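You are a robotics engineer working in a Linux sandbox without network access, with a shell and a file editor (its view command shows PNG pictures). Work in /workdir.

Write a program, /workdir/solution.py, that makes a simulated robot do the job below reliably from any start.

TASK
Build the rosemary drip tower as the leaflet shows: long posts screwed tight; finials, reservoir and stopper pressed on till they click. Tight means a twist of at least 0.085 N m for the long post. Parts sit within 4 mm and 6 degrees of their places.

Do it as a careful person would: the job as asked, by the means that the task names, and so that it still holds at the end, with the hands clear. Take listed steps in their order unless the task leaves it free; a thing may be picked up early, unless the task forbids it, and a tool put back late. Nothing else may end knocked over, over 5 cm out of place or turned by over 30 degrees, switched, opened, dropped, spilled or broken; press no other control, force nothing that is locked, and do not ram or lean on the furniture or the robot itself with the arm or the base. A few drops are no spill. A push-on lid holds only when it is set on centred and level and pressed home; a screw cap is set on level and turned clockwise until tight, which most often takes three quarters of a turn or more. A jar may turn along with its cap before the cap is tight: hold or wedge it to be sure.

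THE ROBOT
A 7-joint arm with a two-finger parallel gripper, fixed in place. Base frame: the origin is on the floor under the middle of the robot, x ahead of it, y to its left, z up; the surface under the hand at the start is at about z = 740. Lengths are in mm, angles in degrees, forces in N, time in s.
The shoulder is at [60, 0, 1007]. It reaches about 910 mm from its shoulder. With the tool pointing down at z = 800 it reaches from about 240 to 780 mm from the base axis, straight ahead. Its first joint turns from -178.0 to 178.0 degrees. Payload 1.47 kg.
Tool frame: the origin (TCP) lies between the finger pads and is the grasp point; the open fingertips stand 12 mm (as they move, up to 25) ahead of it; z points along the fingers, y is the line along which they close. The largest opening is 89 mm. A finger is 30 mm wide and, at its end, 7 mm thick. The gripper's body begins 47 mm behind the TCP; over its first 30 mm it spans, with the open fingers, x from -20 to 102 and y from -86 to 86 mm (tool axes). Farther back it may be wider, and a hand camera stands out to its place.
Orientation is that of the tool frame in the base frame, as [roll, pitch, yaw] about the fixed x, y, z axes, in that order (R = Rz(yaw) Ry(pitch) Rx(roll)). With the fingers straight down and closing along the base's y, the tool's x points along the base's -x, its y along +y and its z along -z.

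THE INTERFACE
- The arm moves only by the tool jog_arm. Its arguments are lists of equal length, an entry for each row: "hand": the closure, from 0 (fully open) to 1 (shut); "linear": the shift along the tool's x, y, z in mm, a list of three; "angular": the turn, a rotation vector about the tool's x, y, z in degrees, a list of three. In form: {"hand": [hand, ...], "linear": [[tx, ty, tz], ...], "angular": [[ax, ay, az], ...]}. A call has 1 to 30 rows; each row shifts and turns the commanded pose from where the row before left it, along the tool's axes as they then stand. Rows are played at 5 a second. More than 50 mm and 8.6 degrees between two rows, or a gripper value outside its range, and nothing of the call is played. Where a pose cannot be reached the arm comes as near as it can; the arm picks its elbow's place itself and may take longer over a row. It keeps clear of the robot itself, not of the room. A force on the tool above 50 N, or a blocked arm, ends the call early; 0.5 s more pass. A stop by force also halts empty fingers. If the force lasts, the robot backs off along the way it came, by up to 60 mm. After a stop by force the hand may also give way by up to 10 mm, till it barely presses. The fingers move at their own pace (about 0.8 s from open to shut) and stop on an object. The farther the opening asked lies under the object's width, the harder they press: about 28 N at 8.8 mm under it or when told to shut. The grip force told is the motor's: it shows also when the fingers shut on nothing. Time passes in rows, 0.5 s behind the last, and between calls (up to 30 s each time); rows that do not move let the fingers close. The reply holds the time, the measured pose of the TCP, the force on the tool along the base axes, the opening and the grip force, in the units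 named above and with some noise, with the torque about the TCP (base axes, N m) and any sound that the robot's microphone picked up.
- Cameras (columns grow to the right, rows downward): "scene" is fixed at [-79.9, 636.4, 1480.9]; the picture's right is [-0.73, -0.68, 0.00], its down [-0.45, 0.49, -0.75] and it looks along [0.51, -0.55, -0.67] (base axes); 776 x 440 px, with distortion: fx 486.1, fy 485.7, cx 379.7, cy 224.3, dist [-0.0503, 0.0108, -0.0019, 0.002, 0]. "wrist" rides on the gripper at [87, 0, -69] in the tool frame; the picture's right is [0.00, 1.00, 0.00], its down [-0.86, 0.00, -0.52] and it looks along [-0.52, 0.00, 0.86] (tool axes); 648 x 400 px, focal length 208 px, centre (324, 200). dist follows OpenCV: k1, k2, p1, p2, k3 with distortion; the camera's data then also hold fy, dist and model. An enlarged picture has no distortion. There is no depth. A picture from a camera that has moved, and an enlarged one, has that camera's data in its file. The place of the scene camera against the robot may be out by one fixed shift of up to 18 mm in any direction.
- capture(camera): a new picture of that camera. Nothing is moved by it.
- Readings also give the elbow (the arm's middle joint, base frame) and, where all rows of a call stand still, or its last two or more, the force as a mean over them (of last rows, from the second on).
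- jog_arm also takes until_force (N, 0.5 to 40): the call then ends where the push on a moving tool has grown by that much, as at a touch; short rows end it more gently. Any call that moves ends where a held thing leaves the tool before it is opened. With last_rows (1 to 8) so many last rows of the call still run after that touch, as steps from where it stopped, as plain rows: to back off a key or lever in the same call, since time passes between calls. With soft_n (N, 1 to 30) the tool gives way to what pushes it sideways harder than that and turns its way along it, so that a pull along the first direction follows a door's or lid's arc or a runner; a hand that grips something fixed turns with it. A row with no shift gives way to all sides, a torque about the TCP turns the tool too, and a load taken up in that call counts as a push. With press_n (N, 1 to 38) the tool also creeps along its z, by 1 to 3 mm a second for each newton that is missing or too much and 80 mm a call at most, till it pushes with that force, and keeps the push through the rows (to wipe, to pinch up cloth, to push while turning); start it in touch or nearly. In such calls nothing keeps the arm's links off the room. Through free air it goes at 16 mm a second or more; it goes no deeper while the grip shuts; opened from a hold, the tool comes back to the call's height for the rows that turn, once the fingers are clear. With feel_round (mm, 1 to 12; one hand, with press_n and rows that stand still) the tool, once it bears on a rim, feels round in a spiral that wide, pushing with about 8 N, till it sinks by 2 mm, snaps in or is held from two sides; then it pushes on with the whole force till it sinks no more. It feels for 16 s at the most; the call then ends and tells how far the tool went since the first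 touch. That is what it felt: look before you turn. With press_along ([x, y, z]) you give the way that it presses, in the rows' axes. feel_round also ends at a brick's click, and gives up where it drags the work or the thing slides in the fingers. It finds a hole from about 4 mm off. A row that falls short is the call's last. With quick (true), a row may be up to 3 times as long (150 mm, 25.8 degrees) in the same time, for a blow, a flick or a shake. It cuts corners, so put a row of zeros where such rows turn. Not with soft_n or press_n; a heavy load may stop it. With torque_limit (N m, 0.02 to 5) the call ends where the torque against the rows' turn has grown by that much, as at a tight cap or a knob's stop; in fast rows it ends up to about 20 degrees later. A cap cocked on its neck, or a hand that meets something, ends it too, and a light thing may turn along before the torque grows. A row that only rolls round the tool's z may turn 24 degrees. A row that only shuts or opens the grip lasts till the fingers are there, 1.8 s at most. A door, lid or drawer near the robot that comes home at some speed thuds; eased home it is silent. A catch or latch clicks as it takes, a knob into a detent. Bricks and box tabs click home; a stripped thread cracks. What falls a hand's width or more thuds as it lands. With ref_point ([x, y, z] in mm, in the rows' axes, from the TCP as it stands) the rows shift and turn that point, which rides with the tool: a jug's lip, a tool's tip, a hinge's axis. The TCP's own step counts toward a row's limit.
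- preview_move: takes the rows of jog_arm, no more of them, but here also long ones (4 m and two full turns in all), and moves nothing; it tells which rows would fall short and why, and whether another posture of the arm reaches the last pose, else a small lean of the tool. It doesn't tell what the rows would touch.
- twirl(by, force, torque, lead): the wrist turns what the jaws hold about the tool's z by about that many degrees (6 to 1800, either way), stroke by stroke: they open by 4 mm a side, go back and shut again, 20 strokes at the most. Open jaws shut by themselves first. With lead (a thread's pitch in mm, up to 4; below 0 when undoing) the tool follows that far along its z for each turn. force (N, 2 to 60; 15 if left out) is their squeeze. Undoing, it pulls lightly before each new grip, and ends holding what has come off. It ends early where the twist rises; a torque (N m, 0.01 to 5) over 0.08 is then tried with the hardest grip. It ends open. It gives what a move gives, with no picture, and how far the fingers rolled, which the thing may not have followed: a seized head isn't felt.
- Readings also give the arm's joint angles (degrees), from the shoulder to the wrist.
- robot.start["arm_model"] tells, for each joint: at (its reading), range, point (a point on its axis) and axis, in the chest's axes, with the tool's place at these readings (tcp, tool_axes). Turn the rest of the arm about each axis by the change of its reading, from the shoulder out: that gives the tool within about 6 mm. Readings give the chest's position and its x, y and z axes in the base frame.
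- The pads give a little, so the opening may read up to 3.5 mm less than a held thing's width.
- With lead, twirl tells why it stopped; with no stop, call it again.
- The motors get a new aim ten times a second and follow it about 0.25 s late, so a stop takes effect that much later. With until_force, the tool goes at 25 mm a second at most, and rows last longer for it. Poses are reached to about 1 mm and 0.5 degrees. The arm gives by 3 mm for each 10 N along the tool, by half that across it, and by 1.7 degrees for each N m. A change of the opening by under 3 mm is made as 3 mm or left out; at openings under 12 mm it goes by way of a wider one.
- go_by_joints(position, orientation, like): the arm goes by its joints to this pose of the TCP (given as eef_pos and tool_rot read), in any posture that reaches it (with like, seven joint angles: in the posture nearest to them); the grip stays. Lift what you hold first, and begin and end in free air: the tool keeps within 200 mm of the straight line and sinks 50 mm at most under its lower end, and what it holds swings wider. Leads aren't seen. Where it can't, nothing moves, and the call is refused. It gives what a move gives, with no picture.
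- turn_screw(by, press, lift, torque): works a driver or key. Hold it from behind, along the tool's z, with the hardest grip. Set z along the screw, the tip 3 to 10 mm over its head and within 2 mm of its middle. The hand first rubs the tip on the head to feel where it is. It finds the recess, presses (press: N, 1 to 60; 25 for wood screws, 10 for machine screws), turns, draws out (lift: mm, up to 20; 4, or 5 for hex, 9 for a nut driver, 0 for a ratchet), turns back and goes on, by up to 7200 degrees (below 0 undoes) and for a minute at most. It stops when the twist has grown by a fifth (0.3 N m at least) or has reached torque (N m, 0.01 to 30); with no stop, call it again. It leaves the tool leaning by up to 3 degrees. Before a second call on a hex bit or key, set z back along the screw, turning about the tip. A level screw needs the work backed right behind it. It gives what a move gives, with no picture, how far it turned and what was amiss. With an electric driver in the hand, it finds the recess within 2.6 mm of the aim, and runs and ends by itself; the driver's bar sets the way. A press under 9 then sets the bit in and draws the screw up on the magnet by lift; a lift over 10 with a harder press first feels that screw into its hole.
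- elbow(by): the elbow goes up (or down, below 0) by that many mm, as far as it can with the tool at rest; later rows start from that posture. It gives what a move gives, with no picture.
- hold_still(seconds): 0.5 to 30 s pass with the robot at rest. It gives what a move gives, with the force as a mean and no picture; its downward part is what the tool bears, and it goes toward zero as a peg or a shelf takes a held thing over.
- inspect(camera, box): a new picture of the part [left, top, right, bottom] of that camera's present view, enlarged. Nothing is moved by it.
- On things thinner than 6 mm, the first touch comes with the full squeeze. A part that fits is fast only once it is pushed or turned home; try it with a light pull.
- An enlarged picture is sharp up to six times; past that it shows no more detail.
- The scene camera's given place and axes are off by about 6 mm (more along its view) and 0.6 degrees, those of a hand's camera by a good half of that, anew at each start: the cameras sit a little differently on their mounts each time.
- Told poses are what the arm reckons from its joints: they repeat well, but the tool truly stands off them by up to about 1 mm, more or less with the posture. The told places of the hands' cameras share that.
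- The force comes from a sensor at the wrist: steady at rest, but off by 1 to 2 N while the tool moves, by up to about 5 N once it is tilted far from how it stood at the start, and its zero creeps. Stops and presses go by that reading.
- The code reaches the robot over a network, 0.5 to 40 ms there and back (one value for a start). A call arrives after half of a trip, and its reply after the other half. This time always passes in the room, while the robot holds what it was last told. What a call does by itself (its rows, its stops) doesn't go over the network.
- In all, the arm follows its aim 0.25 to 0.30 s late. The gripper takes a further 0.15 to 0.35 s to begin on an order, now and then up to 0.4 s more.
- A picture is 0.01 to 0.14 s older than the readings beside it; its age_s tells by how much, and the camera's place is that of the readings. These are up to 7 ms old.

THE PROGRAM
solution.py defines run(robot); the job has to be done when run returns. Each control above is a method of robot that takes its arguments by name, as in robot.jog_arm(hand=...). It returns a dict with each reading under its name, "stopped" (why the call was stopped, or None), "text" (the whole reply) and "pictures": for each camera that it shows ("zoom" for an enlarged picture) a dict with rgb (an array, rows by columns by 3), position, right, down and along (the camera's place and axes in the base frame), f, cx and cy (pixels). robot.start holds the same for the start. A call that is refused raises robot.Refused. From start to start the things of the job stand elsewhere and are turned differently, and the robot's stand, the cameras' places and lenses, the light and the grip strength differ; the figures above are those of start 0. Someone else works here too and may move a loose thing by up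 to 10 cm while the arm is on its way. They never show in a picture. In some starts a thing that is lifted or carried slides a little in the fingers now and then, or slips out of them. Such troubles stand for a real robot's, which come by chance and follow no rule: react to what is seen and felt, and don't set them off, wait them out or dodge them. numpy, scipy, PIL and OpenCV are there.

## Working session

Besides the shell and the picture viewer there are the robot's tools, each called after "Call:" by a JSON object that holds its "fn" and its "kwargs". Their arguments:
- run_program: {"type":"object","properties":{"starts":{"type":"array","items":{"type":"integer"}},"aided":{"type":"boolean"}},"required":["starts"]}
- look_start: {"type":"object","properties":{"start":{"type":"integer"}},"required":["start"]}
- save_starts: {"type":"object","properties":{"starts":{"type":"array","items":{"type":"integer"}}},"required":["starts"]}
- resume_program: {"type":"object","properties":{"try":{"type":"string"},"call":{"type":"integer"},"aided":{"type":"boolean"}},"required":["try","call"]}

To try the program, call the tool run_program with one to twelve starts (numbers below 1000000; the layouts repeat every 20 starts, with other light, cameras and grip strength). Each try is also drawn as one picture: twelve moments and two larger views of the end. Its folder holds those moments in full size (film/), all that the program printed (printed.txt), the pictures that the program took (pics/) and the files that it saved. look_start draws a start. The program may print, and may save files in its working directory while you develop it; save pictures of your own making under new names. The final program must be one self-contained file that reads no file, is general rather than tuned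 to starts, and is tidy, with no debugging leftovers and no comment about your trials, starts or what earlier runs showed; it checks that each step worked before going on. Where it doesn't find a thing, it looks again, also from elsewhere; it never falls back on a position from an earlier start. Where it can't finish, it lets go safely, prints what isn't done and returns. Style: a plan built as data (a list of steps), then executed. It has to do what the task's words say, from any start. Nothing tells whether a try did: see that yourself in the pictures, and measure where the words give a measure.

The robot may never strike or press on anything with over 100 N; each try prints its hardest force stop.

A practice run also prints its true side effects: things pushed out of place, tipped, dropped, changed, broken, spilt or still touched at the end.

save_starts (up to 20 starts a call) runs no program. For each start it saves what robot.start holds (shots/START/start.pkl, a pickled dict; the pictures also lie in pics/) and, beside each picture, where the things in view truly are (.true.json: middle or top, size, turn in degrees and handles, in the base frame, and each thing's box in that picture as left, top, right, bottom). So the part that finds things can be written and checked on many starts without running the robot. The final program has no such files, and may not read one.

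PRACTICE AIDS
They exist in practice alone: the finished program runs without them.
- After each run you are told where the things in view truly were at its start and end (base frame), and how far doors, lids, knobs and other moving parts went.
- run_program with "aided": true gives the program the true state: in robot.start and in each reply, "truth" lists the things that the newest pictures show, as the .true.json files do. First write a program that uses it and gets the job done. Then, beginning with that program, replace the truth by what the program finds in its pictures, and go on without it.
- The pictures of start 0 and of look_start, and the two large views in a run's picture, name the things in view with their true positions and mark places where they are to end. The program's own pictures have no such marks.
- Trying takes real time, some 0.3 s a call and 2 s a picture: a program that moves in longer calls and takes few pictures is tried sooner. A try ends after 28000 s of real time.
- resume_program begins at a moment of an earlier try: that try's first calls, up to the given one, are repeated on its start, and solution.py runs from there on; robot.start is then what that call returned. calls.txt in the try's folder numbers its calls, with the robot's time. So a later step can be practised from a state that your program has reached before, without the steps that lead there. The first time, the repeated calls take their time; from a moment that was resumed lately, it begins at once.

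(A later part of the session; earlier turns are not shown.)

```bash
cd /workdir; cat src/d_arm.py src/e_room.py
```

```text
# ---------------------------------------------------------------- the arm

FULL_OPENING = 88.8
PALM = [Block((-20, 27), (-52, 52), (-75, -47), 14), Block((-25, 31), (-52, 52), (-100, -75), 20),
        Block((-34, 34), (-52, 52), (-112, -100), 32), Block((-38, 38), (-52, 52), (-150, -112), 32),
        Block((-58, -30), (-18, 18), (-121, -79)), Block((30, 55), (-7, 7), (-135, -114)),
        Block((55, 85), (-7, 7), (-118, -88)), Block((72, 112), (-20, 20), (-100, -60)),
        Block((-42, 42), (-42, 42), (-295, -150), 42)]
WRIST_POINT = [0, 0, -247]
LINK_RADIUS = 58.0


class Trouble(Exception):
    """A step can't go on as planned."""


class Missing(Trouble):
    """A part is nowhere to be seen."""


def knuckle(opening):
    """The y and z of a finger's pivot in the tool frame."""
    y = opening / 2 + 26
    return y, np.sqrt(55 ** 2 - (y - 35) ** 2) - 90.9


def fingertips(opening):
    return knuckle(opening)[1] + 61


def fingers(opening):
    (y, z), face, tip = knuckle(opening), opening / 2, fingertips(opening)
    sizes = [(16.5, (face, face + 7), (tip - 42, tip)), (9, (face + 7, face + 14), (tip - 42, tip - 8)),
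             (15, (face + 3, y + 8), (z - 8, z + 22)), (8, (35, y + 18), (-98, z + 3))]
    return [Block((-half, half), side * np.array(across), along) for side in (1, -1) for half, across, along in sizes]


def pointing(yaw, lean=0.0):
    """The tool pointing down with its camera toward the yaw, then tipped toward its camera by the lean."""
    return spin(yaw) @ nudge([0, 0, 0, 180, 0, 0]) @ nudge([0, 0, 0, 0, lean, 0])


def tool_pose(reply):
    return frame(reply["eef_pos"], Rotation.from_euler("xyz", reply["tool_rot"], degrees=True).as_matrix())


class Chain:
    """The arm's kinematics, for many postures at once."""

    def __init__(self, start):
        model = start["arm_model"]
        self.zero, self.range = np.array(model["at"]), np.array(model["range"])
        self.points = np.array(model["point"]) + start["chest position"]
        self.axes = np.array(model["axis"]) / np.linalg.norm(model["axis"], axis=1, keepdims=True)
        self.shoulder, self.tool = self.points[0], tool_pose(start)

    def forward(self, joints):
        """The tool's poses, and a point and the direction of each joint's axis."""
        poses, points, axes = np.tile(np.eye(4), (len(joints), 1, 1)), [], []
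        for angles, point, axis in zip((joints - self.zero).T, self.points, self.axes):
            points.append(poses[:, :3, :3] @ point + poses[:, :3, 3])
            axes.append(poses[:, :3, :3] @ axis)
            poses[:, :3, :3] = poses[:, :3, :3] @ turn(angles[:, None] * axis)
            poses[:, :3, 3] = points[-1] - poses[:, :3, :3] @ point
        return poses @ self.tool, np.stack(points, 1), np.stack(axes, 1)

    def solve(self, poses):
        """Joint angles with the elbow up, or else a little to one side; NaN where the pose is out of reach."""
        poses = np.array(poses)
        joints = np.full((len(poses), 7), np.nan)
        for twist in (0, 30, -30):
            left = np.isnan(joints[:, 0])
            if left.any():
                joints[left] = self.converge(poses[left], twist)
        return joints

    def converge(self, poses, twist):
        heading = bearing(((poses @ [*WRIST_POINT, 1])[:, :3] - self.shoulder).T)
        joints = np.tile([0.0, 0, twist, 100, 0, 70, 0], (len(poses), 1))
        joints[:, 0], joints[:, 6] = heading - twist, heading - bearing(poses[:, :, 1].T) - 90
        free = [0, 1, 3, 4, 5, 6]
        for _ in range(22):
            now, points, axes = self.forward(joints)
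            turns = Rotation.from_matrix(poses[:, :3, :3] @ now[:, :3, :3].transpose(0, 2, 1)).as_rotvec()
            error = np.c_[poses[:, :3, 3] - now[:, :3, 3], 300 * turns]
            slopes = np.dstack([np.cross(axes, now[:, None, :3, 3] - points), 300 * axes])[:, free]
            step = np.degrees(np.linalg.solve(slopes @ slopes.transpose(0, 2, 1) + 100 * np.eye(6),
                                              slopes @ error[..., None])[..., 0])
            joints[:, free] += step * 25 / np.maximum(np.abs(step).max(1, keepdims=True), 25)
        joints[:, 6] = (joints[:, 6] + 180) % 360 - 180
        within = ((joints > self.range[:, 0] + 4) & (joints < self.range[:, 1] - 4)).all(1)
        joints[~(within & (np.linalg.norm(error, axis=1) < 0.5) & (joints[:, 3] > 32))] = np.nan
        return joints

    def strain(self, joints):
        """The cost of postures: it grows toward a stretched or folded elbow, a straight wrist and the end stops."""
        over = [(joints[:, 3] - 150) / 12, (58 - joints[:, 3]) / 12, (25 - np.abs(joints[:, 5])) / 8,
                (np.abs(joints[:, 6]) - 150) / 20, np.abs(joints[:, 2]) / 25, np.abs(joints[:, 4]) / 100,
                (joints[:, 5] - 120) / 15]
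        return np.nan_to_num((np.maximum(over, 0) ** 2).sum(0), nan=np.inf)


class Arm:
    """Moves the robot, and keeps its readings and the pose that it was last told to take."""

    def __init__(self, robot):
        self.robot, self.closure, self.clicked = robot, 0.0, False
        self.note(robot.start)
        self.aim = self.pose

    def note(self, reply, aim=None):
        self.reply, self.pose, self.joints = reply, tool_pose(reply), np.array(reply["joint angles"])
        self.opening, self.force = reply["grip_width"], np.array(reply["force"])
        self.clicked = self.clicked or any(word in str(reply.get("heard")) for word in ("click", "snap"))
        astray = aim is None or reply["stopped"] or np.linalg.norm(aim[:3, 3] - self.pose[:3, 3]) > 50
        self.aim = self.pose if astray else aim
        return reply["stopped"]

    def play(self, poses, **options):
        """Passes through the poses; tells why it stopped, if it did."""
        for first in range(0, len(poses), 30):
            part = poses[first:first + 30]
            rows = [inverse(a) @ b for a, b in zip([self.aim] + part, part)]
            reply = self.robot.jog_arm(hand=[self.closure] * len(rows), linear=[r[:3, 3].tolist() for r in rows],
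                                       angular=[turn_vector(r).tolist() for r in rows], **options)
            if self.note(reply, part[-1]):
                return reply["stopped"]
        return None

    def glide(self, goal, step=25.0, **options):
        """Goes straight to the goal in rows of about this length."""
        start, x = self.aim, difference(goal, self.aim)
        count = int(max(np.linalg.norm(x[:3]) / step, np.linalg.norm(x[3:]) / 6)) + 1
        stopped = self.play([displaced(start, x * (k + 1) / count) for k in range(count)], **options)
        if stopped and "row's line" in stopped:
            self.aim = displaced(start, x * ((self.pose - start)[:3, 3] @ x[:3]) / (x[:3] @ x[:3]))
        return stopped

    def swing(self, goal, joints):
        angles = Rotation.from_matrix(goal[:3, :3]).as_euler("xyz", degrees=True)
        return self.note(self.robot.go_by_joints(position=goal[:3, 3].tolist(), orientation=angles.tolist(),
                                                 like=joints.tolist()), goal)

    def set_fingers(self, opening):
        self.closure = float(np.clip(1 - opening / FULL_OPENING, 0, 1))
        if abs(self.opening - opening) > 2:
            self.play([self.aim])


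# ---------------------------------------------------------------- planning

LEANS = (0, 5, -5, 10, -10, 17, -17, 25, -25, 35, -35, 45)
AZIMUTHS = np.arange(0, 360, 15)
SIGHT_LINE = np.array([-np.sin(np.radians(15)), 0, np.cos(np.radians(15))])
TRAVEL_GAP = 14.0
TRAVEL_HEIGHT = 85.0    # clears any loose part, also one that has been moved unseen
APPROACH_PLAY = 14.0
RELEASE_PLAY = 8.0
ROWS_PER_DEGREE = np.array([0.35, 0.35, 0.25, 0.25, 0.15, 0.15, 0.13])


@dataclass
class Grip:
    """A way to hold a part; it may yet be turned about the part's axis."""
    pose: np.ndarray    # of the tool in the frame of the part
    width: float
    span: float         # the widest section that the fingers have to pass
    cost: float

    def turned(self, angle):
        return replace(self, pose=spin(angle) @ self.pose)

    def shape(self, play):
        """The space that the hand takes up as it opens this much wider than the part."""
        return PALM + fingers(self.span + play) + fingers(self.width)

    def lift(self, thing):
        """How far above this grip the open hand is clear of the part and has it in view."""
        tips = apply(thing.pose @ self.pose, [[x, 0, fingertips(self.width)] for x in (-15, 15)])
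        return 26 + thing.points[:, 2].max() - tips[:, 2].min()

    def least_slant(self, pose):
        """How far from straight down the tool points at best, with the part in this pose."""
        return abs(180 - tilt(self.pose) - tilt(pose))

    def placings(self, pose):
        """The part's pose turned every way on the spot; if it lies, with this grip rolled to its top."""
        roll = spin(bearing(-pose[2]) - bearing(self.pose[:, 2]) if 3 < tilt(pose) < 177 else 0)
        return [displaced(pose, [0, 0, 0, 0, 0, a]) @ roll for a in AZIMUTHS]


def top_grips(kind, slant_weight=0.0):
    """The grips from above on a standing part."""
    tip, grips = fingertips(kind.width), []
    for lean, side in product(LEANS, (1, -1) if kind.offset else (0,)):
        tool = pointing(0, lean)
        corners = apply(tool, [[-15, 0, tip], [15, 0, tip]])
        crossing = apply(tool, [-15 * np.clip(lean / 40, -0.85, 0.85), 0, tip])
        pose = frame([-crossing[0], side * kind.offset, kind.tips - corners[:, 2].min()]) @ tool
        grips.append(Grip(pose, kind.width, kind.width, slant_weight * abs(lean)))
    return grips


def side_grips(kind, poses):
    """Grips across a part's axis, from any slant, that keep the fingertips off the ground in each of the poses."""
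    heights = np.arange(0.75, kind.height - 0.5, 1.5)
    radii = kind.solids[0].outer_radii(heights)
    section = np.array([(x, 0, h) for h, r in zip(heights, radii) for x in np.arange(-30, 31, 3) if abs(x) < r])
    thickness = 2 * np.sqrt(np.interp(section[:, 2], heights, radii) ** 2 - section[:, 0] ** 2)
    places = np.array(list(product(np.arange(-18, 18.1, 1.5), [0], np.arange(-12, kind.height + 12, 1.5))))
    grips = []
    for lean in range(-165, 166, 15):
        tool = pointing(0, lean)
        across, behind = ((places @ axis)[:, None] - section @ axis for axis in (tool[:3, 0], tool[:3, 2]))
        widths = (thickness * ((np.abs(across) < 17) & (behind > -2) & (behind < 44))).max(1)
        touching = ((np.abs(across) < 14) & (behind > 1.5) & (behind < 28) & (section[:, 0] == 0)
                    & (thickness > widths[:, None] - 1))
        length = 1.5 * touching.sum(1)
        lever = np.abs(touching @ (section[:, 2] - kind.solids[0].balance)) * 1.5 / np.maximum(length, 1)
        costs = np.where(length > 4, 0.6 * np.maximum(14 - length, 0) + lever / 10, np.inf)
        costs += np.abs(np.where(touching, behind, 0).max(1) - 15) / 20
        for pose in poses:
            up = np.array([-np.sign(lean) * np.hypot(*pose[2, :2]), 0, pose[2, 2]])
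            costs[places @ up - 15 * abs(tool[:3, 0] @ up) < (kind.surface @ up).min() + 1.8] = np.inf
        for _ in range(4):
            k = costs.argmin()
            if np.isfinite(costs[k]):
                pose = frame(places[k]) @ tool @ frame([0, 0, -fingertips(widths[k])])
                grips.append(Grip(pose, widths[k], 2 * kind.radius, costs[k]))
                costs[np.linalg.norm(places - places[k], axis=1) < kind.height / 6] = np.inf
    return grips


@dataclass
class Carry:
    """How a part gets to its goal."""
    grip: Grip      # on the part where it rests
    turn: float     # how far the goal is turned about its axis to suit the arm
    cost: float


class Room:
    """What is known to be where, and how the arm can move among it."""

    def __init__(self, chain, table):
        self.chain, self.table, self.things, self.last_seen = chain, table, [], {}

    def lose(self, thing, how):
        """Forgets a part that has to be looked for again."""
        self.things.remove(thing)
        self.last_seen[thing.kind] = thing.middle
        raise Trouble(f"the {thing.kind.name} {how}")

    def obstacles(self, *left_out):
        return np.vstack([np.zeros((0, 3))] + [t.points for t in self.things if t not in left_out])

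    def near(self, thing):
        """The shapes of the things that may hide some of this one."""
        return [t.shape for t in self.things if t is not thing and t.kind is not LEAFLET and apart(t.pose, thing.pose) < 160]

    def nearest(self, kind):
        """The loose part of this kind that is nearest to the robot; one that has strayed comes first."""
        loose = [thing for thing in self.things if thing.kind is kind and not thing.fitted]
        if not loose:
            raise Missing(f"no {kind.name} can be found")
        return min(loose, key=lambda thing: (not thing.strayed, apart(thing.pose, frame(self.chain.shoulder))))

    def has_space(self, thing):
        return all(other.level_distance(thing.points).min() > -4 for other in self.things if other.kind is not RACK)

    def is_known(self, thing):
        """Whether its middle lies inside a part whose place is known."""
        return any(block_distance([other.kind.hull], apply(inverse(other.pose), [thing.middle])) == 0
                   for other in self.things if other.kind.width)

    def neighbours(self, thing):
        """The loose parts that may be in the way of the hand at this one, nearest first."""
        gaps = {t: t.level_distance(thing.points).min() for t in self.things if t.kind.width and not t.fitted}
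        return sorted((t for t in gaps if t is not thing and gaps[t] < 60), key=gaps.get)

    def perches(self, kind, around):
        """Places round a point where the middle of a part may be that lies on or against other things."""
        places = grid(200, 2.5 * kind.grain) + around * [1, 1, 0]
        tops = np.max([np.where(t.level_distance(places) < kind.size, t.points[:, 2].max(), 0)
                       for t in self.things if t.kind is not LEAFLET], axis=0)
        return np.vstack([places[tops + kind.size > z] + [0, 0, z]
                          for z in np.arange(TABLE_TOP + 6, tops.max() + kind.size, 2.5 * kind.grain)]
                         + [np.zeros((0, 3))])

    def add_rack(self):
        """Places the rack under the posts once all of them are known."""
        rows = [[t.pose[:3, 3] for t in self.things if t.kind is kind] for kind in (LONG_POST, SHORT_POST)]
        if sum(map(len, rows)) == 6 and not any(thing.kind is RACK for thing in self.things):
            one, other = np.mean(rows, axis=1)
            self.things.append(Thing(RACK, frame([*(one + other)[:2] / 2, TABLE_TOP]) @ spin(bearing(one - other) + 90)))

    def gaps(self, joints, blocks, points, load=None):
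        """For each posture, the least gap between the robot with its load and the table, the wall or the points."""
        corners = np.vstack([block.corners for block in blocks])
        tall, gaps = points[points[:, 2] > TABLE_TOP + 60], []
        for pose, links, _ in zip(*self.chain.forward(joints)):
            hand, wrist = apply(inverse(self.table) @ pose, corners), apply(pose, WRIST_POINT)
            found = [block_distance(blocks, apply(inverse(pose), points)), hand[:, 2].min(),
                     TABLE_HALF[0] + 45 - hand[:, 0].max(),
                     segment_distance(links[3], links[5], tall) - LINK_RADIUS,
                     segment_distance(links[5], wrist, tall) - LINK_RADIUS]
            if load:
                part = pose @ load.pose
                found += [block_distance([load.kind.hull], apply(inverse(part), points)),
                          apply(part, load.kind.surface)[:, 2].min() - TABLE_TOP]
            gaps.append(min(found))
        return np.array(gaps)

    def station_costs(self, poses, lift, blocks, points):
        """The cost of working at each pose, coming straight down to it from this high above."""
        poses, corners = np.array(poses), np.vstack([block.corners for block in blocks])
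        slant = np.array([180 - tilt(pose) for pose in poses])
        costs = np.full(len(poses), np.inf)
        some = (slant < 95) & ((poses[:, 2, :3] @ corners.T).min(1) + poses[:, 2, 3] > TABLE_TOP + 0.8)
        if some.any():
            low, slack, high = np.split(self.chain.solve([raised(p, h) for h in (0, 6, lift) for p in poses[some]]), 3)
            strain = self.chain.strain(low) + self.chain.strain(high) + np.abs(low[:, 6]) / 400
            fit = (np.abs(high - low)[:, 4:].max(1) < 60) & np.isfinite(slack[:, 0])
            some[some] = fit
        if some.any():
            costs[some] = (strain[fit] + (slant[some] / 20) ** 2
                           + np.where(self.gaps(low[fit], blocks, points) < 0.8, np.inf, 0)
                           + 12 * np.maximum(1 - self.gaps(slack[fit], blocks, points) / 8, 0) ** 2)
        return costs

    def placing_costs(self, kind, grip, goal, lift, points):
        """The cost of putting a part so held at its goal, for each of the grip's placings."""
        return self.station_costs([pose @ grip.pose for pose in grip.placings(goal)],
                                  max(lift, grip.lift(Thing(kind, grip.placings(goal)[0]))),
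                                  grip.shape(RELEASE_PLAY), points)

    def taking_costs(self, thing, grip):
        """The cost of taking a part with this grip turned by each of the azimuths."""
        poses = [thing.pose @ spin(a) @ grip.pose for a in AZIMUTHS]
        upper = grip.turned(AZIMUTHS[np.argmin([pose[2, 2] for pose in poses])])
        return self.station_costs(poses, upper.lift(thing), grip.shape(APPROACH_PLAY), self.obstacles(thing))

    def plan_carry(self, thing, goals, grips, lift=0.0):
        """The cheapest way to bring a part to the first of the goals that one of the grips can reach, or None."""
        kind, points, best = thing.kind, self.obstacles(thing), None
        matching = np.subtract.outer(AZIMUTHS, AZIMUTHS) % (kind.symmetry or 1) == 0

        def least_cost(grip):
            return grip.cost + sum((grip.least_slant(pose) / 20) ** 2 for pose in (thing.pose, goals[0]))

        for grip in sorted(grips, key=least_cost):
            if best and least_cost(grip) > best.cost or block_distance(PALM, apply(inverse(grip.pose), kind.surface)) < 4:
                continue
            picks = self.taking_costs(thing, grip)
            for goal in goals if np.isfinite(picks).any() else ():
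                costs = grip.cost + picks[:, None] + self.placing_costs(kind, grip, goal, lift, points)
                costs[~matching] = np.inf
                if costs.min() < (best.cost if best else np.inf):
                    pick, put = AZIMUTHS[list(np.unravel_index(costs.argmin(), costs.shape))]
                    best = Carry(grip.turned(pick), put - pick, costs.min())
                if np.isfinite(costs).any():
                    break
        return best

    def plan_twirl(self, thing):
        """The upright grip on a post from which the wrist turns it best."""
        grip = top_grips(thing.kind)[0]
        costs = self.taking_costs(thing, grip)
        if not np.isfinite(costs).any():
            raise Trouble(f"the {thing.kind.name} can't be turned where it stands")
        return grip.turned(AZIMUTHS[costs.argmin()])

    def plan_press(self, thing):
        """The tool's pose with the fingertips on top of the part."""
        kind, poses = thing.kind, []
        for lean, yaw in product(LEANS[:9], AZIMUTHS):
            tool = pointing(yaw, lean)
            contact = apply(tool, [-11 * np.sign(lean), 0, fingertips(kind.crown)])
            poses.append(frame(apply(thing.pose, [0, 0, kind.height]) - contact) @ tool)
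        costs = self.station_costs(poses, 25, PALM + fingers(kind.crown), self.obstacles(thing))
        if not np.isfinite(costs).any():
            raise Trouble(f"the top of the {kind.name} is out of reach")
        return poses[np.argmin(costs + [0.1 * (180 - tilt(pose)) for pose in poses])]

    def viewpoint(self, target, camera, distance, yaws, slant):
        """The easiest tool pose from which the camera sees the target from this far and about so aslant, or None."""
        poses, costs = [], []
        for yaw, lean in product(yaws, range(-25, 64, 8)):
            tool = pointing(bearing(target - self.chain.shoulder) + yaw, lean)
            poses.append(frame(target - apply(tool, camera + distance * SIGHT_LINE)) @ tool)
            costs.append(((lean - 15 + slant) / 15) ** 2 + abs(yaw - yaws[0]) / 90)
        return self.easiest(poses, costs)

    def easiest(self, poses, costs):
        """Of the poses that the open hand can take in free air, the one of least cost, or None."""
        joints, points = self.chain.solve(poses), self.obstacles()
        costs = costs + self.chain.strain(joints)
        for k in np.argsort(costs):
            if np.isfinite(costs[k]) and self.gaps(joints[[k]], PALM + fingers(FULL_OPENING), points)[0] > 20:
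                return poses[k]
        return None

    def aloft(self, pose, height):
        """The pose raised to at least this height, and drawn in or out as far as the arm needs."""
        outward = (pose[:3, 3] - self.chain.shoulder) * [1, 1, 0]
        outward /= np.linalg.norm(outward)
        poses = [frame(outward * d) @ raised(pose, max(height - pose[2, 3], 0))
                 for d in (0, -30, 30, -60, 60, -100, 100, -150, -200)]
        return poses[np.argmin(self.chain.strain(self.chain.solve(poses)) + 0.7 * np.arange(len(poses)))]

    def route(self, start, joints, goal, opening, load=None):
        """The postures that lead to the goal by the lowest clear way."""
        points, blocks = self.obstacles(), PALM + fingers(opening)
        outline = np.vstack([block.corners for block in blocks] + ([load.points] if load else []))
        floor = TABLE_TOP + TRAVEL_HEIGHT + max(pose[2, 3] - apply(pose, outline)[:, 2].min() for pose in (start, goal))
        lowest, best = min(start[2, 3], goal[2, 3]), (2.0, None)
        for height in [0] * int(lowest > floor or apart(start, goal) < 25) + list(np.arange(max(lowest + 30, floor), 1350, 40)):
            way = [self.aloft(end, height) for end in (start, goal) if end[2, 3] < height] + [goal]
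            postures = np.vstack([joints, self.chain.solve(way)])
            if np.isnan(postures).any():
                continue
            path = np.vstack([np.linspace(a, b, int(np.abs(b - a) @ ROWS_PER_DEGREE * 1.5) + 2)
                              for a, b in zip(postures, postures[1:])])
            gaps = self.gaps(path, blocks, points, load)
            if gaps.min() >= min(TRAVEL_GAP, gaps[0] - 1, gaps[-1] - 1):
                return postures
            best = max(best, (gaps.min(), postures), key=lambda item: item[0])
        if best[1] is None:
            raise Trouble("there is no clear way for the arm")
        return best[1]

    def free_places(self, step, gap, *left_out):
        """Level places on the table, at least this far from the things on it."""
        places = grid(TABLE_HALF[0], step)
        places = apply(self.table, places[(np.abs(places[:, :2]) < TABLE_HALF - gap).all(1)]) * [1, 1, 0]
        for thing in self.things:
            if thing not in left_out and (gap > 10 or thing.kind is not RACK):
                places = places[thing.level_distance(places) > gap]
        return places

    def spare_spots(self, thing):
        """Shifts from the origin, best first, to places where a part may rest in easy reach with space round it."""
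        places = self.free_places(20.0, thing.kind.size + 20, thing)
        reach = np.linalg.norm((places - self.chain.shoulder)[:, :2], axis=1)
        space = np.min([other.level_distance(places) for other in self.things if other is not thing], axis=0)
        way = np.linalg.norm((places - thing.middle)[:, :2], axis=1)
        order = np.argsort(np.abs(reach - 500) + 0.2 * way - 2 * np.minimum(space, 150))
        return [frame(place) for place in places[order[:80:8]]]


class Mover(Arm):
    """The arm on its ways through the room."""

    def __init__(self, robot, room):
        super().__init__(robot)
        self.room, self.load, self.grip, self.load_width = room, None, None, 0.0
        self.free_height = 0.0

    @property
    def holding(self):
        return self.load is not None and self.opening > self.load_width - 4

    def check(self, stopped):
        if self.load and not self.holding:
            raise Trouble(f"the {self.load.kind.name} slipped from the fingers")
        if stopped:
            raise Trouble(f"the arm was stopped: {stopped}")

    def travel(self, goal):
        """Goes to the goal by the joints; where that is refused, it takes the same way in rows."""
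        self.free_height = 0.0
        postures = self.room.route(self.pose, self.joints, goal, self.opening, self.load)
        for start, end in zip(postures, postures[1:]):
            legs = np.linspace(start, end, int(abs(end[0] - start[0]) / 55) + 2)
            for first, last in zip(legs, legs[1:]):
                poses = self.room.chain.forward(np.linspace(first, last, int(np.abs(last - first) @ ROWS_PER_DEGREE) + 2))[0]
                if np.abs(last - first).max() > 0.2:
                    try:
                        self.check(self.swing(poses[-1], last))
                    except self.robot.Refused:
                        self.check(self.glide(poses[0]) or self.play(list(poses[1:])))
        self.free_height = goal[2, 3]

    def retreat(self):
        """Rises straight up into free air."""
        self.glide(raised(self.aim, max(self.free_height - self.aim[2, 3], 20)), 15, until_force=25)
```

```bash
cd /workdir; cat src/f_eyes.py
```

```text
# ---------------------------------------------------------------- looking

SEARCH_ORDER = ([BASE], [SHELF], [LONG_POST, SHORT_POST],
                [DISH, CARAFE, CUP, FILTER, POD, LID, FINIAL, VALVE, RESERVOIR, STOPPER])
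SURVEY = [(u, -200) for u in (440, 220, 0, -220, -440)] + [(u, 60) for u in (-440, -220, 0, 220, 440)]
SECOND_SURVEY = [(u, -280) for u in (-330, 0, 330)] + [(u, -40) for u in (520, 310, 100, -100, -310, -520)]
# Yaw, lean, sideways offset and height of the tool for the pictures that show how the camera is mounted.
CALIBRATION = [(-135, 0, 0, 150), (-90, 0, -35, 85), (-45, 0, 0, 150), (0, 30, 0, 110),
               (45, 0, 0, 150), (90, 0, -35, 85), (135, 0, 0, 150)]
LEAST_SCORE = 0.33
SEEN = 0.4      # the share of a shape's edges that a picture has to show


def rests(kind, upset=False):
    """The ways in which a part may be laid out, or rest on the table once it has been upset."""
    laid_out = raised(kind.on_table(90 * (kind is RESERVOIR)), RACK_FLOOR * (kind in (LONG_POST, SHORT_POST)))
    return [spin(a) @ rest for rest in (kind.rests if upset else []) + [laid_out] * (not upset or kind in (LONG_POST, SHORT_POST))
            for a in (AZIMUTHS if 10 < tilt(rest) < 170 else [0])]


def settled(thing):
    """Its pose with its y axis level, and flat on the table if it is close to a rest there."""
    kind, heading = thing.kind, spin(bearing(thing.pose[:, 2]))
    for rest in kind.rests:
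        if abs(tilt(rest) - tilt(thing.pose)) < 4 and abs(Thing(kind, rest).middle[2] - thing.middle[2]) < 2.5:
            return frame(thing.middle * [1, 1, 0]) @ heading @ rest
    return frame(thing.middle) @ heading @ kind.tilted(tilt(thing.pose) * (tilt(thing.pose) > 3))


def surroundings(points, margin):
    return np.vstack([points + shift for shift in circle(margin, 0, 8)])


class Eyes:
    """Takes pictures with the wrist camera and keeps the room's things up to date."""

    def __init__(self, robot, mover, parts):
        self.robot, self.mover, self.room, self.parts = robot, mover, mover.room, parts
        self.lens = Picture(robot.start["pictures"]["wrist"])
        self.camera, self.mount = inverse(mover.pose) @ self.lens.told, np.eye(4)

    def photograph(self, points):
        """A picture enlarged so that it just takes in the points."""
        size = self.lens.size
        uv = np.clip(self.lens.pixels(apply(inverse(self.mover.pose @ self.camera @ self.mount), points)), 0, size)
        half = size / 2 * np.clip((np.ptp(uv, axis=0) / size).max(), 1 / 6, 1)
        middle = np.clip((uv.min(0) + uv.max(0)) / 2, half, size - half)
        time.sleep(0.3)
        reply = self.robot.inspect(camera="wrist", box=np.r_[middle - half, middle + half].round().tolist())
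        picture = Picture(reply["pictures"]["zoom"], self.mount)
        picture.cover(fingers(self.mover.opening), self.tool(picture))
        return picture

    def tool(self, picture):
        return picture.told @ inverse(self.camera)

    def tour(self, targets, distance, radius, yaws=(0, 45, -45, 90, -90), slant=0):
        """A picture of the surroundings of each target that can be seen."""
        pictures = []
        self.mover.set_fingers(FULL_OPENING)
        for target in targets:
            pose = self.room.viewpoint(target, self.camera[:3, 3], distance, yaws, slant)
            if pose is not None:
                self.mover.travel(pose)
                pictures.append(self.photograph(target + circle(radius, 0, 12)))
        return pictures

    def look_from_both_sides(self, target, distance, radius):
        return [picture for side in (1, -1)
                for picture in self.tour([target], distance, radius, side * np.array([80, 105, 55, 130, 25]), 24)]

    def survey(self, stations):
        return self.tour(apply(self.room.table, [(u, v, 0) for u, v in stations]), 440, 215)

    def missing(self, kind):
        return self.parts.count(kind) - sum(thing.kind is kind for thing in self.room.things)

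    def take_stock(self, pictures, order=SEARCH_ORDER):
        """Adds the missing parts that the pictures show to the room."""
        for kinds in order:
            if not any(map(self.missing, kinds)):
                continue
            places = tinted_places(pictures, self.room.free_places(6.0, 4.0))
            found = [(score, Thing(kind, pose)) for kind in kinds if self.missing(kind)
                     for score, pose in candidates(pictures, kind, rests(kind), places)]
            for score, thing in sorted(found, key=score_of):
                if score > LEAST_SCORE and self.missing(thing.kind) and self.room.has_space(thing):
                    if thing.kind.symmetry:
                        thing.pose = best_turn(pictures, thing.kind, thing.pose)
                    thing.pose = self.fit_loose(pictures, thing, thing.pose)[0]
                    self.room.things.append(thing)
            self.room.add_rack()

    def fit_loose(self, pictures, thing, pose):
        twist = 5 if tilt(pose) > 45 else 2 if thing.kind.symmetry else 0
        return fit_pose(pictures, thing.kind.solids, pose, [2, 2, 0.5, 0, 0, twist], self.room.near(thing),
                        pivot=frame(Thing(thing.kind, pose).middle))

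    def calibrate(self):
        """Finds how the camera sits on its mount, from pictures of the nearest shelf from all sides."""
        shelf = self.room.nearest(SHELF)
        target, pictures = apply(shelf.pose, [0, 0, SHELF.height]), []
        heading = bearing(target - self.room.chain.shoulder)
        for yaw, lean, aside, height in CALIBRATION:
            options = list(product((0, 10, 20, 30), (0, 40, 80)))
            pose = self.room.easiest([frame(target) @ spin(heading) @ nudge([0, 0, 0, 0, -out, 0])
                                      @ pointing(yaw, lean) @ frame([0, aside, -height - more])
                                      for out, more in options], [out / 10 + more / 20 for out, more in options])
            if pose is not None:
                self.mover.travel(pose)
                pictures.append(self.photograph(target + circle(84, 0, 12)))
        x, found = fit_edges(lambda x: [(p, p.told @ nudge(x[:6]), SHELF.solids, displaced(shelf.pose, x[6:]), ())
                                        for p in pictures],
                             [2.5, 2.5, 2.5, 0.5, 0.5, 0.5, 6, 6, 0.3, 0, 0, 3], (24, 16, 10, 6, 4, 3, 2, 2))
        if found < 0.55 or len(pictures) < 4:
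            raise Trouble("the pictures of the shelf don't agree")
        self.mount = nudge(x[:6])

    def learn_room(self):
        """Finds the leaflet, the camera's mount and the parts."""
        pictures = self.survey(SURVEY)
        self.room.things = [Thing(LEAFLET, find_leaflet(pictures, self.room.table))]
        self.take_stock(pictures, SEARCH_ORDER[:3])
        self.calibrate()
        del self.room.things[1:]
        for picture in pictures:
            picture.pose = picture.told @ self.mount
        self.take_stock(pictures)
        if any(map(self.missing, self.parts)):
            self.take_stock(self.survey(SECOND_SURVEY))

    def find(self, kind):
        """A loose part of this kind; a missing one is looked for near where it was, then all over the table."""
        around = self.room.last_seen.get(kind, self.room.table[:3, 3])
        target = np.r_[around[:2], TABLE_TOP + 40]
        tours = [lambda: self.tour([target], 370, 190) + self.look_from_both_sides(target, 370, 190),
                 lambda: self.survey(SURVEY), lambda: self.survey(SECOND_SURVEY)]
        for tour in tours:
            if self.missing(kind):
                pictures = tour()
                self.update_stock(pictures, kind)
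                self.search(pictures, kind, around)
        return self.room.nearest(kind)

    def update_stock(self, pictures, sought):
        """Follows the loose parts, other than the sought kind, that no longer show where they were."""
        gone = [t for t in self.room.things if t.kind.width and t.kind is not sought and not t.fitted
                and any(p.lookup(t.points)[2].all() for p in pictures)
                and best_shift(pictures, t.kind, t.pose, grid(3, 1.0), self.room.near(t))[0] < LEAST_SCORE / 2]
        self.room.things = [thing for thing in self.room.things if thing not in gone]
        self.take_stock(pictures, [[thing.kind] for thing in gone])
        for thing in gone:
            if self.missing(thing.kind):
                self.room.things.append(thing)

    def search(self, pictures, kind, around):
        """Takes a close look at what may be a missing part, on the table and then on other things."""
        places, tried = tinted_places(pictures, self.room.free_places(6.0, 4.0)), []
        for finds in (lambda: candidates(pictures, kind, rests(kind, upset=True), places),
                      lambda: perched(pictures, kind, self.room.perches(kind, around))):
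            for thing in [Thing(kind, pose, strayed=True) for score, pose in finds() if score > 0.8 * LEAST_SCORE]:
                if not self.room.is_known(thing) and all(np.linalg.norm(thing.middle - m) > 10 for m in tried):
                    tried.append(thing.middle)
                    if self.examine(thing) and not self.room.is_known(thing):
                        self.room.things.append(thing)
                        return

    def examine(self, thing, *guesses):
        """Finds from close by how a part lies, which may be any way round; tells whether it shows."""
        kind, others = thing.kind, self.room.near(thing)
        pictures = self.look_from_both_sides(thing.middle, 150 + 1.5 * kind.size, 60 + kind.size)
        if not pictures:
            return False

        def fit(guess, bonus=0.0):
            pose, found = fit_pose(pictures, kind.solids[:1], guess, [2, 2, 2, 3, 3, 3], others, (6, 4, 3, 2, 2),
                                   frame(Thing(kind, guess).middle))
            return found + bonus, pose

        middles = thing.middle + cube(max(14, kind.size / 2.5), 2 * kind.grain)
        fits = [fit(guess, 0.03) for guess in (thing.pose, *guesses)]
        found, pose = min(fits + [fit(pose) for _, pose in tumbled(pictures, kind, middles, 5)], key=score_of)
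        if found < SEEN + 0.12:
            return False
        if kind.perforated:
            pose = right_way_up(pictures, kind, pose)
        thing.pose = settled(Thing(kind, pose))
        if kind.symmetry:
            thing.pose = self.fit_turn(pictures, kind, thing.pose, 60)
        return True

    def fit_turn(self, pictures, kind, pose, span):
        pose = best_turn(pictures, kind, pose, span)
        return fit_pose(pictures, kind.solids, pose, [0.2, 0.2, 0, 0, 0, 2], pivot=pose)[0]

    def locate(self, thing):
        """Corrects the pose of a loose part from close by; tells whether it is still there."""
        picture = self.photograph(surroundings(thing.points[::5], 14))
        score, pose = best_shift([picture], thing.kind, thing.pose, grid(7, 0.5), self.room.near(thing))
        pose, found = self.fit_loose([picture], thing, pose)
        if found > SEEN:
            thing.pose = pose
        return found > SEEN

    def locate_load(self):
        """Corrects the pose of the held part in the hand, where it may have slid."""
        load, kind, width = self.mover.load, self.mover.load.kind, self.mover.grip.width
        tip = fingertips(width)
        picture = self.photograph(surroundings(apply(self.mover.pose, load.points[load.points[:, 2] > tip - 30][::5]), 12))
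        tool = self.tool(picture)
        pads, expected = tool @ frame([0, 0, tip - 6]), tool @ load.pose
        sight = (expected - picture.pose)[:3, 3] / np.linalg.norm((expected - picture.pose)[:3, 3])

        def fit(guess):
            pose, found = fit_pose([picture], kind.solids, guess, [1.5, 0.3, 1, 0.3, 1, 0.5], (), (8, 5, 3, 2, 2), pads)
            slide = difference(pose, expected)
            doubt = 0.006 * np.linalg.norm(slide[:3]) + 0.012 * np.linalg.norm(slide[3:])
            return found - doubt - 0.7 * abs(slide[:3] @ sight) / width, pose

        slides = grid(14, 0.7)[:, [0, 2, 1]] @ tool[:3, :3].T
        swung = [pads @ nudge([0, 0, 0, 0, a, 0]) @ inverse(pads) @ expected for a in np.arange(-24, 25, 2)]
        guesses = [*likeliest([picture], kind.solids, swung, slides, 3),
                   *likeliest([picture], kind.solids, [expected], slides[np.abs(slides @ sight) < 1], 1)]
        merit, pose = fit(expected)
        merit, pose = max([(merit + 0.04, pose), *map(fit, guesses)], key=lambda item: item[0])
        if merit < SEEN - 0.1:
            return
        load.pose = inverse(tool) @ (self.fit_turn([picture], kind, pose, 10) if kind.symmetry else pose)

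    def locate_seated(self, picture, thing, seat):
        """Corrects the pose of a part that was put on its seat; tells whether it shows there."""
        fits = [fit_pose([picture], thing.kind.solids, raised(seat, h), [1, 1, 1.5, 1, 1, bool(thing.kind.symmetry)],
                         self.room.near(thing), (8, 5, 3, 2, 2)) for h in {0, round(thing.pose[2, 3] - seat[2, 3])}]
        pose, found = max(fits, key=lambda item: item[1])
        if found > SEEN and tilt(pose) < 3:
            thing.pose = frame(pose[:3, 3], seat[:3, :3])
        return found > SEEN and tilt(pose) < 3

    def tower(self):
        """All that is built, and its solids in the frame of the base."""
        things = [thing for thing in self.room.things if thing.fitted]
        return things, [solid.moved(inverse(things[0].pose) @ t.pose) for t in things for solid in t.kind.solids]

    def locate_tower(self, pictures, others=(), guess=None):
        """Corrects the pose of all that is built; tells whether it shows."""
        things, solids = self.tower()
        base = things[0].pose
        guess = base if guess is None else guess
        pose, found = fit_pose(pictures, solids, raised(guess, TABLE_TOP - guess[2, 3]), [1.5, 1.5, 0.4, 0, 0, 1.5],
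                               others, (8, 5, 3, 2, 2))
        if found > SEEN:
            for thing in things:
                thing.pose = pose @ inverse(base) @ thing.pose
        return found > SEEN

    def find_tower(self):
        """Looks at the tower from two sides, and looks round for it if it isn't where it was."""
        things, solids = self.tower()
        base = things[0].pose
        target = apply(base, [0, 0, max(thing.points[:, 2].max() for thing in things) / 2 - TABLE_TOP / 2])
        for distance, radius in ((240 + target[2] - TABLE_TOP, 110), (420, 200)):
            pictures = self.look_from_both_sides(target, distance, radius)
            if pictures and self.locate_tower(pictures):
                return
            guess = best_shift(pictures, BASE, base, grid(radius - 80, 2.0))[1]
            guess = max((guess @ spin(a) for a in np.arange(-60, 60, 1.5)),
                        key=lambda pose: edge_match(pictures, solids[1:], pose, grid(2, 1.0)).max())
            if pictures and self.locate_tower(pictures, guess=guess):
                return
        raise Trouble("the tower can't be found")
```

```bash
cd /workdir; cat src/g_work.py src/h_plan.py
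```

```text
# ---------------------------------------------------------------- working

TOUCH = 6.0         # the push at which a part counts as resting
GRIP_PUSH = 12.0    # the push that the fingers can give without sliding
HARDEST_PUSH = 41.0
GUIDED = 1.1        # how far a chamfer has to take the hand aside to tell the way in
TIGHT = 0.13        # N m, with a margin over the 0.085 that is asked for
THREAD_PITCH = 1.5
SLANT_WEIGHTS = {"rest": 0.0, "screw": 1.0, "click": 0.1}
ATTEMPTS = 12
# Where a part is tried when what it meets tells nothing of the way in.
PECKS = np.vstack([circle(radius, 0, 3) @ turn([0, 0, a]) for radius, a in ((1, 0), (1.6, 60), (2.4, 0), (3, 60))])


@dataclass
class Step:
    name: str
    kind: Kind
    on: tuple               # the parts that carry it
    height: float           # of its foot above the table
    entry: float            # how far it goes into or over them
    finish: str = "rest"    # rest, screw or click
    at: tuple = (0, 0)      # its place on them


class Hand:
    """Takes, carries, pushes and releases parts."""

    def __init__(self, mover, eyes):
        self.mover, self.eyes, self.room = mover, eyes, mover.room

    def grasp(self, thing, grip):
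        mover, lift = self.mover, grip.lift(thing)
        mover.set_fingers(grip.span + APPROACH_PLAY)
        mover.travel(raised(thing.pose @ grip.pose, lift))
        if not self.eyes.locate(thing):
            self.room.lose(thing, "isn't where it was")
        tool = thing.pose @ grip.pose
        mover.check(mover.glide(raised(tool, lift - 15)))
        if mover.glide(tool, 5, until_force=8):
            self.room.lose(thing, "can't be reached by the fingers")
        mover.set_fingers(0)
        if abs(mover.opening - grip.width) > 4.5:
            mover.set_fingers(max(mover.opening, grip.span) + RELEASE_PLAY)
            self.room.lose(thing, "isn't between the fingers")
        mover.load, mover.grip = Thing(thing.kind, inverse(mover.pose) @ thing.pose), grip
        mover.load_width = mover.opening
        self.room.things.remove(thing)

    def pick(self, thing, grip):
        self.grasp(thing, grip)
        self.mover.check(self.mover.glide(raised(self.mover.aim, grip.lift(thing)), 15))

    def lower(self, place, entry):
        """Lowers the hand till it touches; returns how far above its place it ends."""
        mover = self.mover
        near = raised(place, entry + 4)
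        if mover.aim[2, 3] < near[2, 3] or not mover.glide(near, 5, until_force=TOUCH):
            mover.check(None)
            mover.glide(raised(place, -6), max(1.0, (entry + 10) / 29), until_force=TOUCH)
        mover.check(None)
        return mover.pose[2, 3] - place[2, 3]

    def push(self, place, free, hardest, is_done):
        """Pushes down in growing stages till it is done; returns the height that it came to.

        The arm gives sideways under the load, so each stage aims off by as much as the last one gave.
        """
        mover, stopped = self.mover, None
        while not (stopped or is_done()) and (mover.force - free)[2] < hardest and mover.aim[2, 3] > place[2, 3] - 35:
            lead = difference(mover.aim, mover.pose)
            lead[2] = mover.aim[2, 3] - place[2, 3] - np.clip((hardest - (mover.force - free)[2]) / 3, 1.5, 3.5)
            stopped = mover.glide(displaced(place, lead), 1.5)
        deepest = mover.pose[2, 3]
        mover.glide(raised(place, deepest - place[2, 3] + 0.3), 3)
        return deepest

    def enter(self, place, entry, free):
        """Lowers the held part till it is well into its seat, feeling its way; returns the place that it found."""
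        mover, centre, pecks = self.mover, place, iter(PECKS)
        engaged = place[2, 3] + entry - min(7, entry / 2)
        for _ in PECKS:
            self.lower(place, entry)
            if mover.pose[2, 3] < engaged:
                return place
            aside = (mover.pose - place)[:3, 3] * [1, 1, 0]
            pull = aside + 0.4 * (mover.force - free) * [1, 1, 0]
            if np.linalg.norm(pull) > GUIDED:
                place = centre = frame(aside + 0.6 * pull / np.linalg.norm(pull)) @ place
            elif self.push(place, free, GRIP_PUSH, lambda: mover.pose[2, 3] < engaged) < engaged:
                continue
            else:
                place = frame(next(pecks)) @ centre
            clear = raised(mover.aim, 6)
            mover.check(mover.play([raised(mover.aim, 3), clear, raised(place, clear[2, 3] - place[2, 3])]))
        raise Trouble(f"the {mover.load.kind.name} doesn't go in")

    def let_go(self, lift):
        mover, load = self.mover, self.mover.load
        thing, mover.load = Thing(load.kind, mover.pose @ load.pose, strayed=True), None
        mover.set_fingers(mover.grip.span + RELEASE_PLAY)
        self.room.things.append(thing)
        mover.check(mover.glide(raised(mover.aim, lift), 15))
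        return thing

    def set_down(self):
        """Puts the held part on a spare spot, as upright as the arm can."""
        mover, load, kind = self.mover, self.mover.load, self.mover.load.kind
        self.eyes.locate_load()
        grip = replace(mover.grip, pose=inverse(load.pose))
        for stance, spot in product(kind.stances, self.room.spare_spots(Thing(kind, mover.pose @ load.pose))):
            costs = self.room.placing_costs(kind, grip, raised(spot @ stance, 2), 0, self.room.obstacles())
            if np.isfinite(costs).any():
                goal = grip.placings(spot @ stance)[costs.argmin()]
                lift = grip.lift(Thing(kind, goal))
                mover.travel(raised(goal @ grip.pose, lift))
                self.eyes.locate_load()
                place = goal @ inverse(load.pose)
                mover.check(mover.glide(raised(place, lift - 3)))
                self.lower(raised(place, -20), 24)
                self.let_go(lift).pose = goal if tilt(goal) > kind.rights + 1 else frame([*goal[:2, 3], TABLE_TOP])
                return
        raise Trouble(f"there is no place to put the {kind.name} down")

    def stage(self, thing):
        """Moves a part to a spare spot and turns it toward upright; tells whether there was a way to."""
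        kind, spots = thing.kind, self.room.spare_spots(thing)[:4]
        for stance in [stance for stance in kind.stances if tilt(stance) < tilt(thing.pose) + 10]:
            goals = [spot @ stance for spot in spots]
            carry = tilt(thing.pose) < 45 and self.room.plan_carry(thing, goals, top_grips(kind))
            if not carry and not kind.symmetry:
                carry = self.room.plan_carry(thing, goals, side_grips(kind, [thing.pose, stance]))
            if carry:
                self.pick(thing, carry.grip)
                self.set_down()
                return True
        return False

    def empty(self):
        """Gets the hand empty and into free air; returns what has fallen from it, if anything has."""
        mover, load, fallen = self.mover, self.mover.load, None
        mover.play([mover.aim] * 2)
        if load and not mover.holding:
            if mover.opening > 5:   # it hangs by a thinner end
                load.pose = load.pose @ frame([0, 0, load.kind.tips + 4 - load.kind.height])
                mover.load_width = mover.opening
            else:
                fallen, mover.load = Thing(load.kind, mover.pose @ load.pose, strayed=True), None
                self.room.last_seen[load.kind] = fallen.middle
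        mover.retreat()
        if mover.load:
            self.set_down()
        return fallen


class Builder:
    """Carries out the steps of a plan."""

    def __init__(self, robot, plan):
        self.robot, self.built = robot, {}
        self.room = Room(Chain(robot.start), find_table(robot.start["pictures"]["scene"]))
        self.mover = Mover(robot, self.room)
        self.eyes = Eyes(robot, self.mover, [BASE] + [step.kind for step in plan])
        self.hand = Hand(self.mover, self.eyes)

    def prepare(self):
        self.mover.check(self.mover.glide(raised(self.mover.aim, max(1080 - self.mover.aim[2, 3], 0))))
        self.eyes.learn_room()
        self.built["base"] = self.room.nearest(BASE)
        self.built["base"].fitted = True
        self.eyes.find_tower()

    def seat(self, step):
        base = self.built["base"].pose
        middle = np.mean([apply(self.built[name].pose, [*step.at, 0]) for name in step.on], axis=0)
        return frame([*middle[:2], base[2, 3] + step.height], base[:3, :3])

    def hover(self, step):
        """How far above its seat the part, and later the empty hand, is clear of the tower."""
        seat = self.seat(step)
        top = max(t.points[:, 2].max() for t in self.built.values() if apart(t.pose, seat) < 70)
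        return max(top + 22 - seat[2, 3], 26 + step.kind.height - step.kind.tips)

    def storey(self, step):
        """Points that span the tower at the height of a seat."""
        return apply(self.built["base"].pose, circle(72, step.height + step.entry / 2, 12))

    def on_seat(self, step):
        """The part that already sits on the step's seat, home or not, or None."""
        seat = self.seat(step)
        return next((t for t in self.room.things if t.kind is step.kind and not t.fitted and apart(t.pose, seat) < 15
                     and -4 < t.pose[2, 3] - seat[2, 3] < step.entry + 8), None)

    def bring(self, step, turn):
        """Takes the held part over its seat; returns the tool's pose with the part seated."""
        mover, load, lift = self.mover, self.mover.load, self.hover(step)
        gripped = load.pose

        def place():
            return self.seat(step) @ spin(turn) @ inverse(load.pose)

        for _ in range(3):
            planned = place()
            mover.travel(raised(planned, lift))
            load.pose = gripped
            self.eyes.locate_load()
            picture = self.eyes.photograph(self.storey(step))
            if not self.eyes.locate_tower([picture], [(step.kind.solids, self.eyes.tool(picture) @ load.pose)]):
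                raise Trouble("the tower isn't where it was")
            if np.abs(difference(place(), planned)).max() < 2.5:
                break
        else:
            load.pose = gripped
        joints = self.room.chain.solve([place()])
        if np.isnan(joints).any() or self.room.gaps(joints, mover.grip.shape(4), self.room.obstacles())[0] <= 0:
            raise Trouble(f"the {step.kind.name} sits badly in the hand")
        mover.check(mover.glide(raised(place(), lift - 3)))
        return place()

    def push_home(self, step, place, free, hardest):
        """Pushes till the part clicks or is down, as the step asks; returns how far above its place it stays."""
        def is_done():
            return self.mover.clicked if step.finish == "click" else self.mover.pose[2, 3] < place[2, 3] + 1.2

        return self.hand.push(place, free, hardest, is_done) - place[2, 3]

    def tighten(self):
        """Turns the held post clockwise till it is tight; tells whether it is."""
        for _ in range(3):
            stopped = self.mover.note(self.robot.twirl(by=1440, force=20, torque=TIGHT, lead=THREAD_PITCH))
            if stopped:
                return "twist" in stopped
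        return False

    def put_on(self, step, thing, carry):
        """Takes a part to its seat and as far home as this grip can; tells whether it is home."""
        mover = self.mover
        self.hand.pick(thing, carry.grip)
        place = self.bring(step, carry.turn)
        free = mover.force
        place = self.hand.enter(place, step.entry, free)
        if step.finish == "screw":
            return tilt(mover.load.pose) > 178.5 and apart(mover.load.pose, frame()) < 1.5 and self.tighten()
        short = self.push_home(step, place, free, GRIP_PUSH)
        return mover.clicked if step.finish == "click" else short < 1.2

    def press(self, step, thing):
        """Presses a part with the fingertips; tells whether it is home."""
        mover, above = self.mover, thing.pose[2, 3] - self.seat(step)[2, 3]
        place = raised(self.room.plan_press(thing), -above)
        mover.travel(raised(place, above + 25))
        mover.set_fingers(step.kind.crown)
        mover.check(mover.glide(raised(place, above + 12)))
        free = mover.force
        if self.hand.lower(place, above + 2) < -5:
            self.room.lose(thing, "isn't under the fingertips")
        short = self.push_home(step, place, free, HARDEST_PUSH)
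        thing.pose = raised(thing.pose, max(short, 0) - above)
        mover.check(mover.glide(raised(place, above + 30), 15))
        mover.set_fingers(50)
        return mover.clicked if step.finish == "click" else short < 2.5

    def check_seat(self, step, thing):
        """Looks at a part that was put on its seat, in doubt also from aside; tells whether it is in its place."""
        kind = step.kind

        def seat():
            turned = bearing((inverse(self.seat(step)) @ thing.pose)[:, 0])
            return self.seat(step) @ spin(kind.symmetry * round(turned / (kind.symmetry or 1)))

        def in_place():
            return apart(thing.pose, seat()) < 2.5 and abs(thing.pose[2, 3] - seat()[2, 3]) < 3 and tilt(thing.pose) < 3

        picture = self.eyes.photograph(np.vstack([surroundings(thing.points[::5], 15), self.storey(step)]))
        self.eyes.locate_tower([picture], [thing.shape])
        if not (self.eyes.locate_seated(picture, thing, seat()) and in_place() or self.eyes.examine(thing, seat())):
            self.room.lose(thing, "doesn't show on its seat")
        return in_place()

    def attempt(self, step):
        """Gets a part nearer to being fitted; tells whether it now is."""
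        thing, seat, lift = self.on_seat(step), self.seat(step), self.hover(step)
        started = (thing and apart(thing.pose, seat) < 2.5 and tilt(thing.pose) < 6
                   and thing.pose[2, 3] - seat[2, 3] < max(step.entry - 2.5, 2))
        if started and step.finish == "screw":
            self.hand.grasp(thing, self.room.plan_twirl(thing))
            home = self.tighten()
        elif started:
            home = self.press(step, thing)
        else:
            thing = thing or self.eyes.find(step.kind)
            grips = top_grips(step.kind, SLANT_WEIGHTS[step.finish]) if tilt(thing.pose) < 45 else []
            carry = self.room.plan_carry(thing, [seat], grips, lift)
            if carry is None:
                if not any(self.hand.stage(loose) for loose in [thing] + self.room.neighbours(thing)):
                    raise Missing(f"the {step.kind.name} can't be taken where it lies")
                return False
            home = self.put_on(step, thing, carry)
        if self.mover.load:
            thing = self.hand.let_go(lift)
        if self.check_seat(step, thing) and home:
            thing.pose[2, 3], thing.fitted = self.seat(step)[2, 3], True
            self.built[step.name] = thing
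        return thing.fitted

    def recover(self, step):
        """Frees the hand after a trouble and looks at the tower, and at the seat if the part fell on it."""
        carried = self.mover.load
        fallen = self.hand.empty()
        if fallen and apart(fallen.pose, self.seat(step)) < 30:
            fallen.pose = self.seat(step)
            if self.eyes.examine(fallen, raised(fallen.pose, step.entry / 2)):
                self.room.things.append(fallen)
        elif carried and not fallen:
            self.eyes.find_tower()

    def perform(self, step):
        """Fits a part, trying again after a trouble."""
        self.mover.clicked, troubled = False, False
        for _ in range(ATTEMPTS):
            try:
                if troubled:
                    self.recover(step)
                troubled = False
                if self.attempt(step):
                    return
            except Missing:
                raise
            except (Trouble, self.robot.Refused) as trouble:
                print(f"{step.name}: {trouble}")
                troubled = True
        raise Trouble(f"the {step.name} can't be fitted")

    def withdraw(self):
        """Puts down what is held and takes the open hand clear of everything."""
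        self.hand.empty()
        self.mover.travel(self.room.aloft(self.mover.pose, self.mover.pose[2, 3] + 30))
        self.mover.set_fingers(FULL_OPENING)


# ---------------------------------------------------------------- the plan

LONG_POSTS = tuple(f"long post {n}" for n in (1, 2, 3))
SHORT_POSTS = tuple(f"short post {n}" for n in (1, 2, 3))
PLAN = [
    *(Step(name, LONG_POST, ("base",), 23.0, 12, "screw", at) for name, at in zip(LONG_POSTS, POST_SPOTS)),
    Step("drip dish", DISH, ("base",), 19.0, 3),
    Step("carafe", CARAFE, ("drip dish",), 22.9, 11),
    Step("lower shelf", SHELF, LONG_POSTS, 128.0, 24),
    Step("infusion cup", CUP, ("lower shelf",), 104.2, 34),
    Step("steel filter", FILTER, ("infusion cup",), 122.1, 42),
    Step("rosemary pod", POD, ("steel filter",), 126.0, 48),
    Step("spreader lid", LID, ("rosemary pod",), 174.3, 9),
    *(Step(name, SHORT_POST, (post,), 138.0, 14) for name, post in zip(SHORT_POSTS, LONG_POSTS)),
    Step("upper shelf", SHELF, SHORT_POSTS, 208.0, 20),
    *(Step(f"finial {n}", FINIAL, (post,), 218.0, 10, "click") for n, post in enumerate(SHORT_POSTS, 1)),
    Step("drip valve", VALVE, ("upper shelf",), 207.1, 11),
    Step("reservoir", RESERVOIR, ("drip valve",), 238.0, 11, "click"),
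    Step("stopper", STOPPER, ("reservoir",), 302.8, 11.4, "click"),
]


def run(robot):
    builder = Builder(robot, PLAN)
    try:
        builder.prepare()
        for step in PLAN:
            builder.perform(step)
    except (Trouble, robot.Refused) as trouble:
        print(trouble)
    try:
        builder.withdraw()
    except (Trouble, robot.Refused) as trouble:
        print(trouble)
    undone = [step.name for step in PLAN if step.name not in builder.built]
    print("Not done: " + ", ".join(undone) if undone else "The tower is built.")
```

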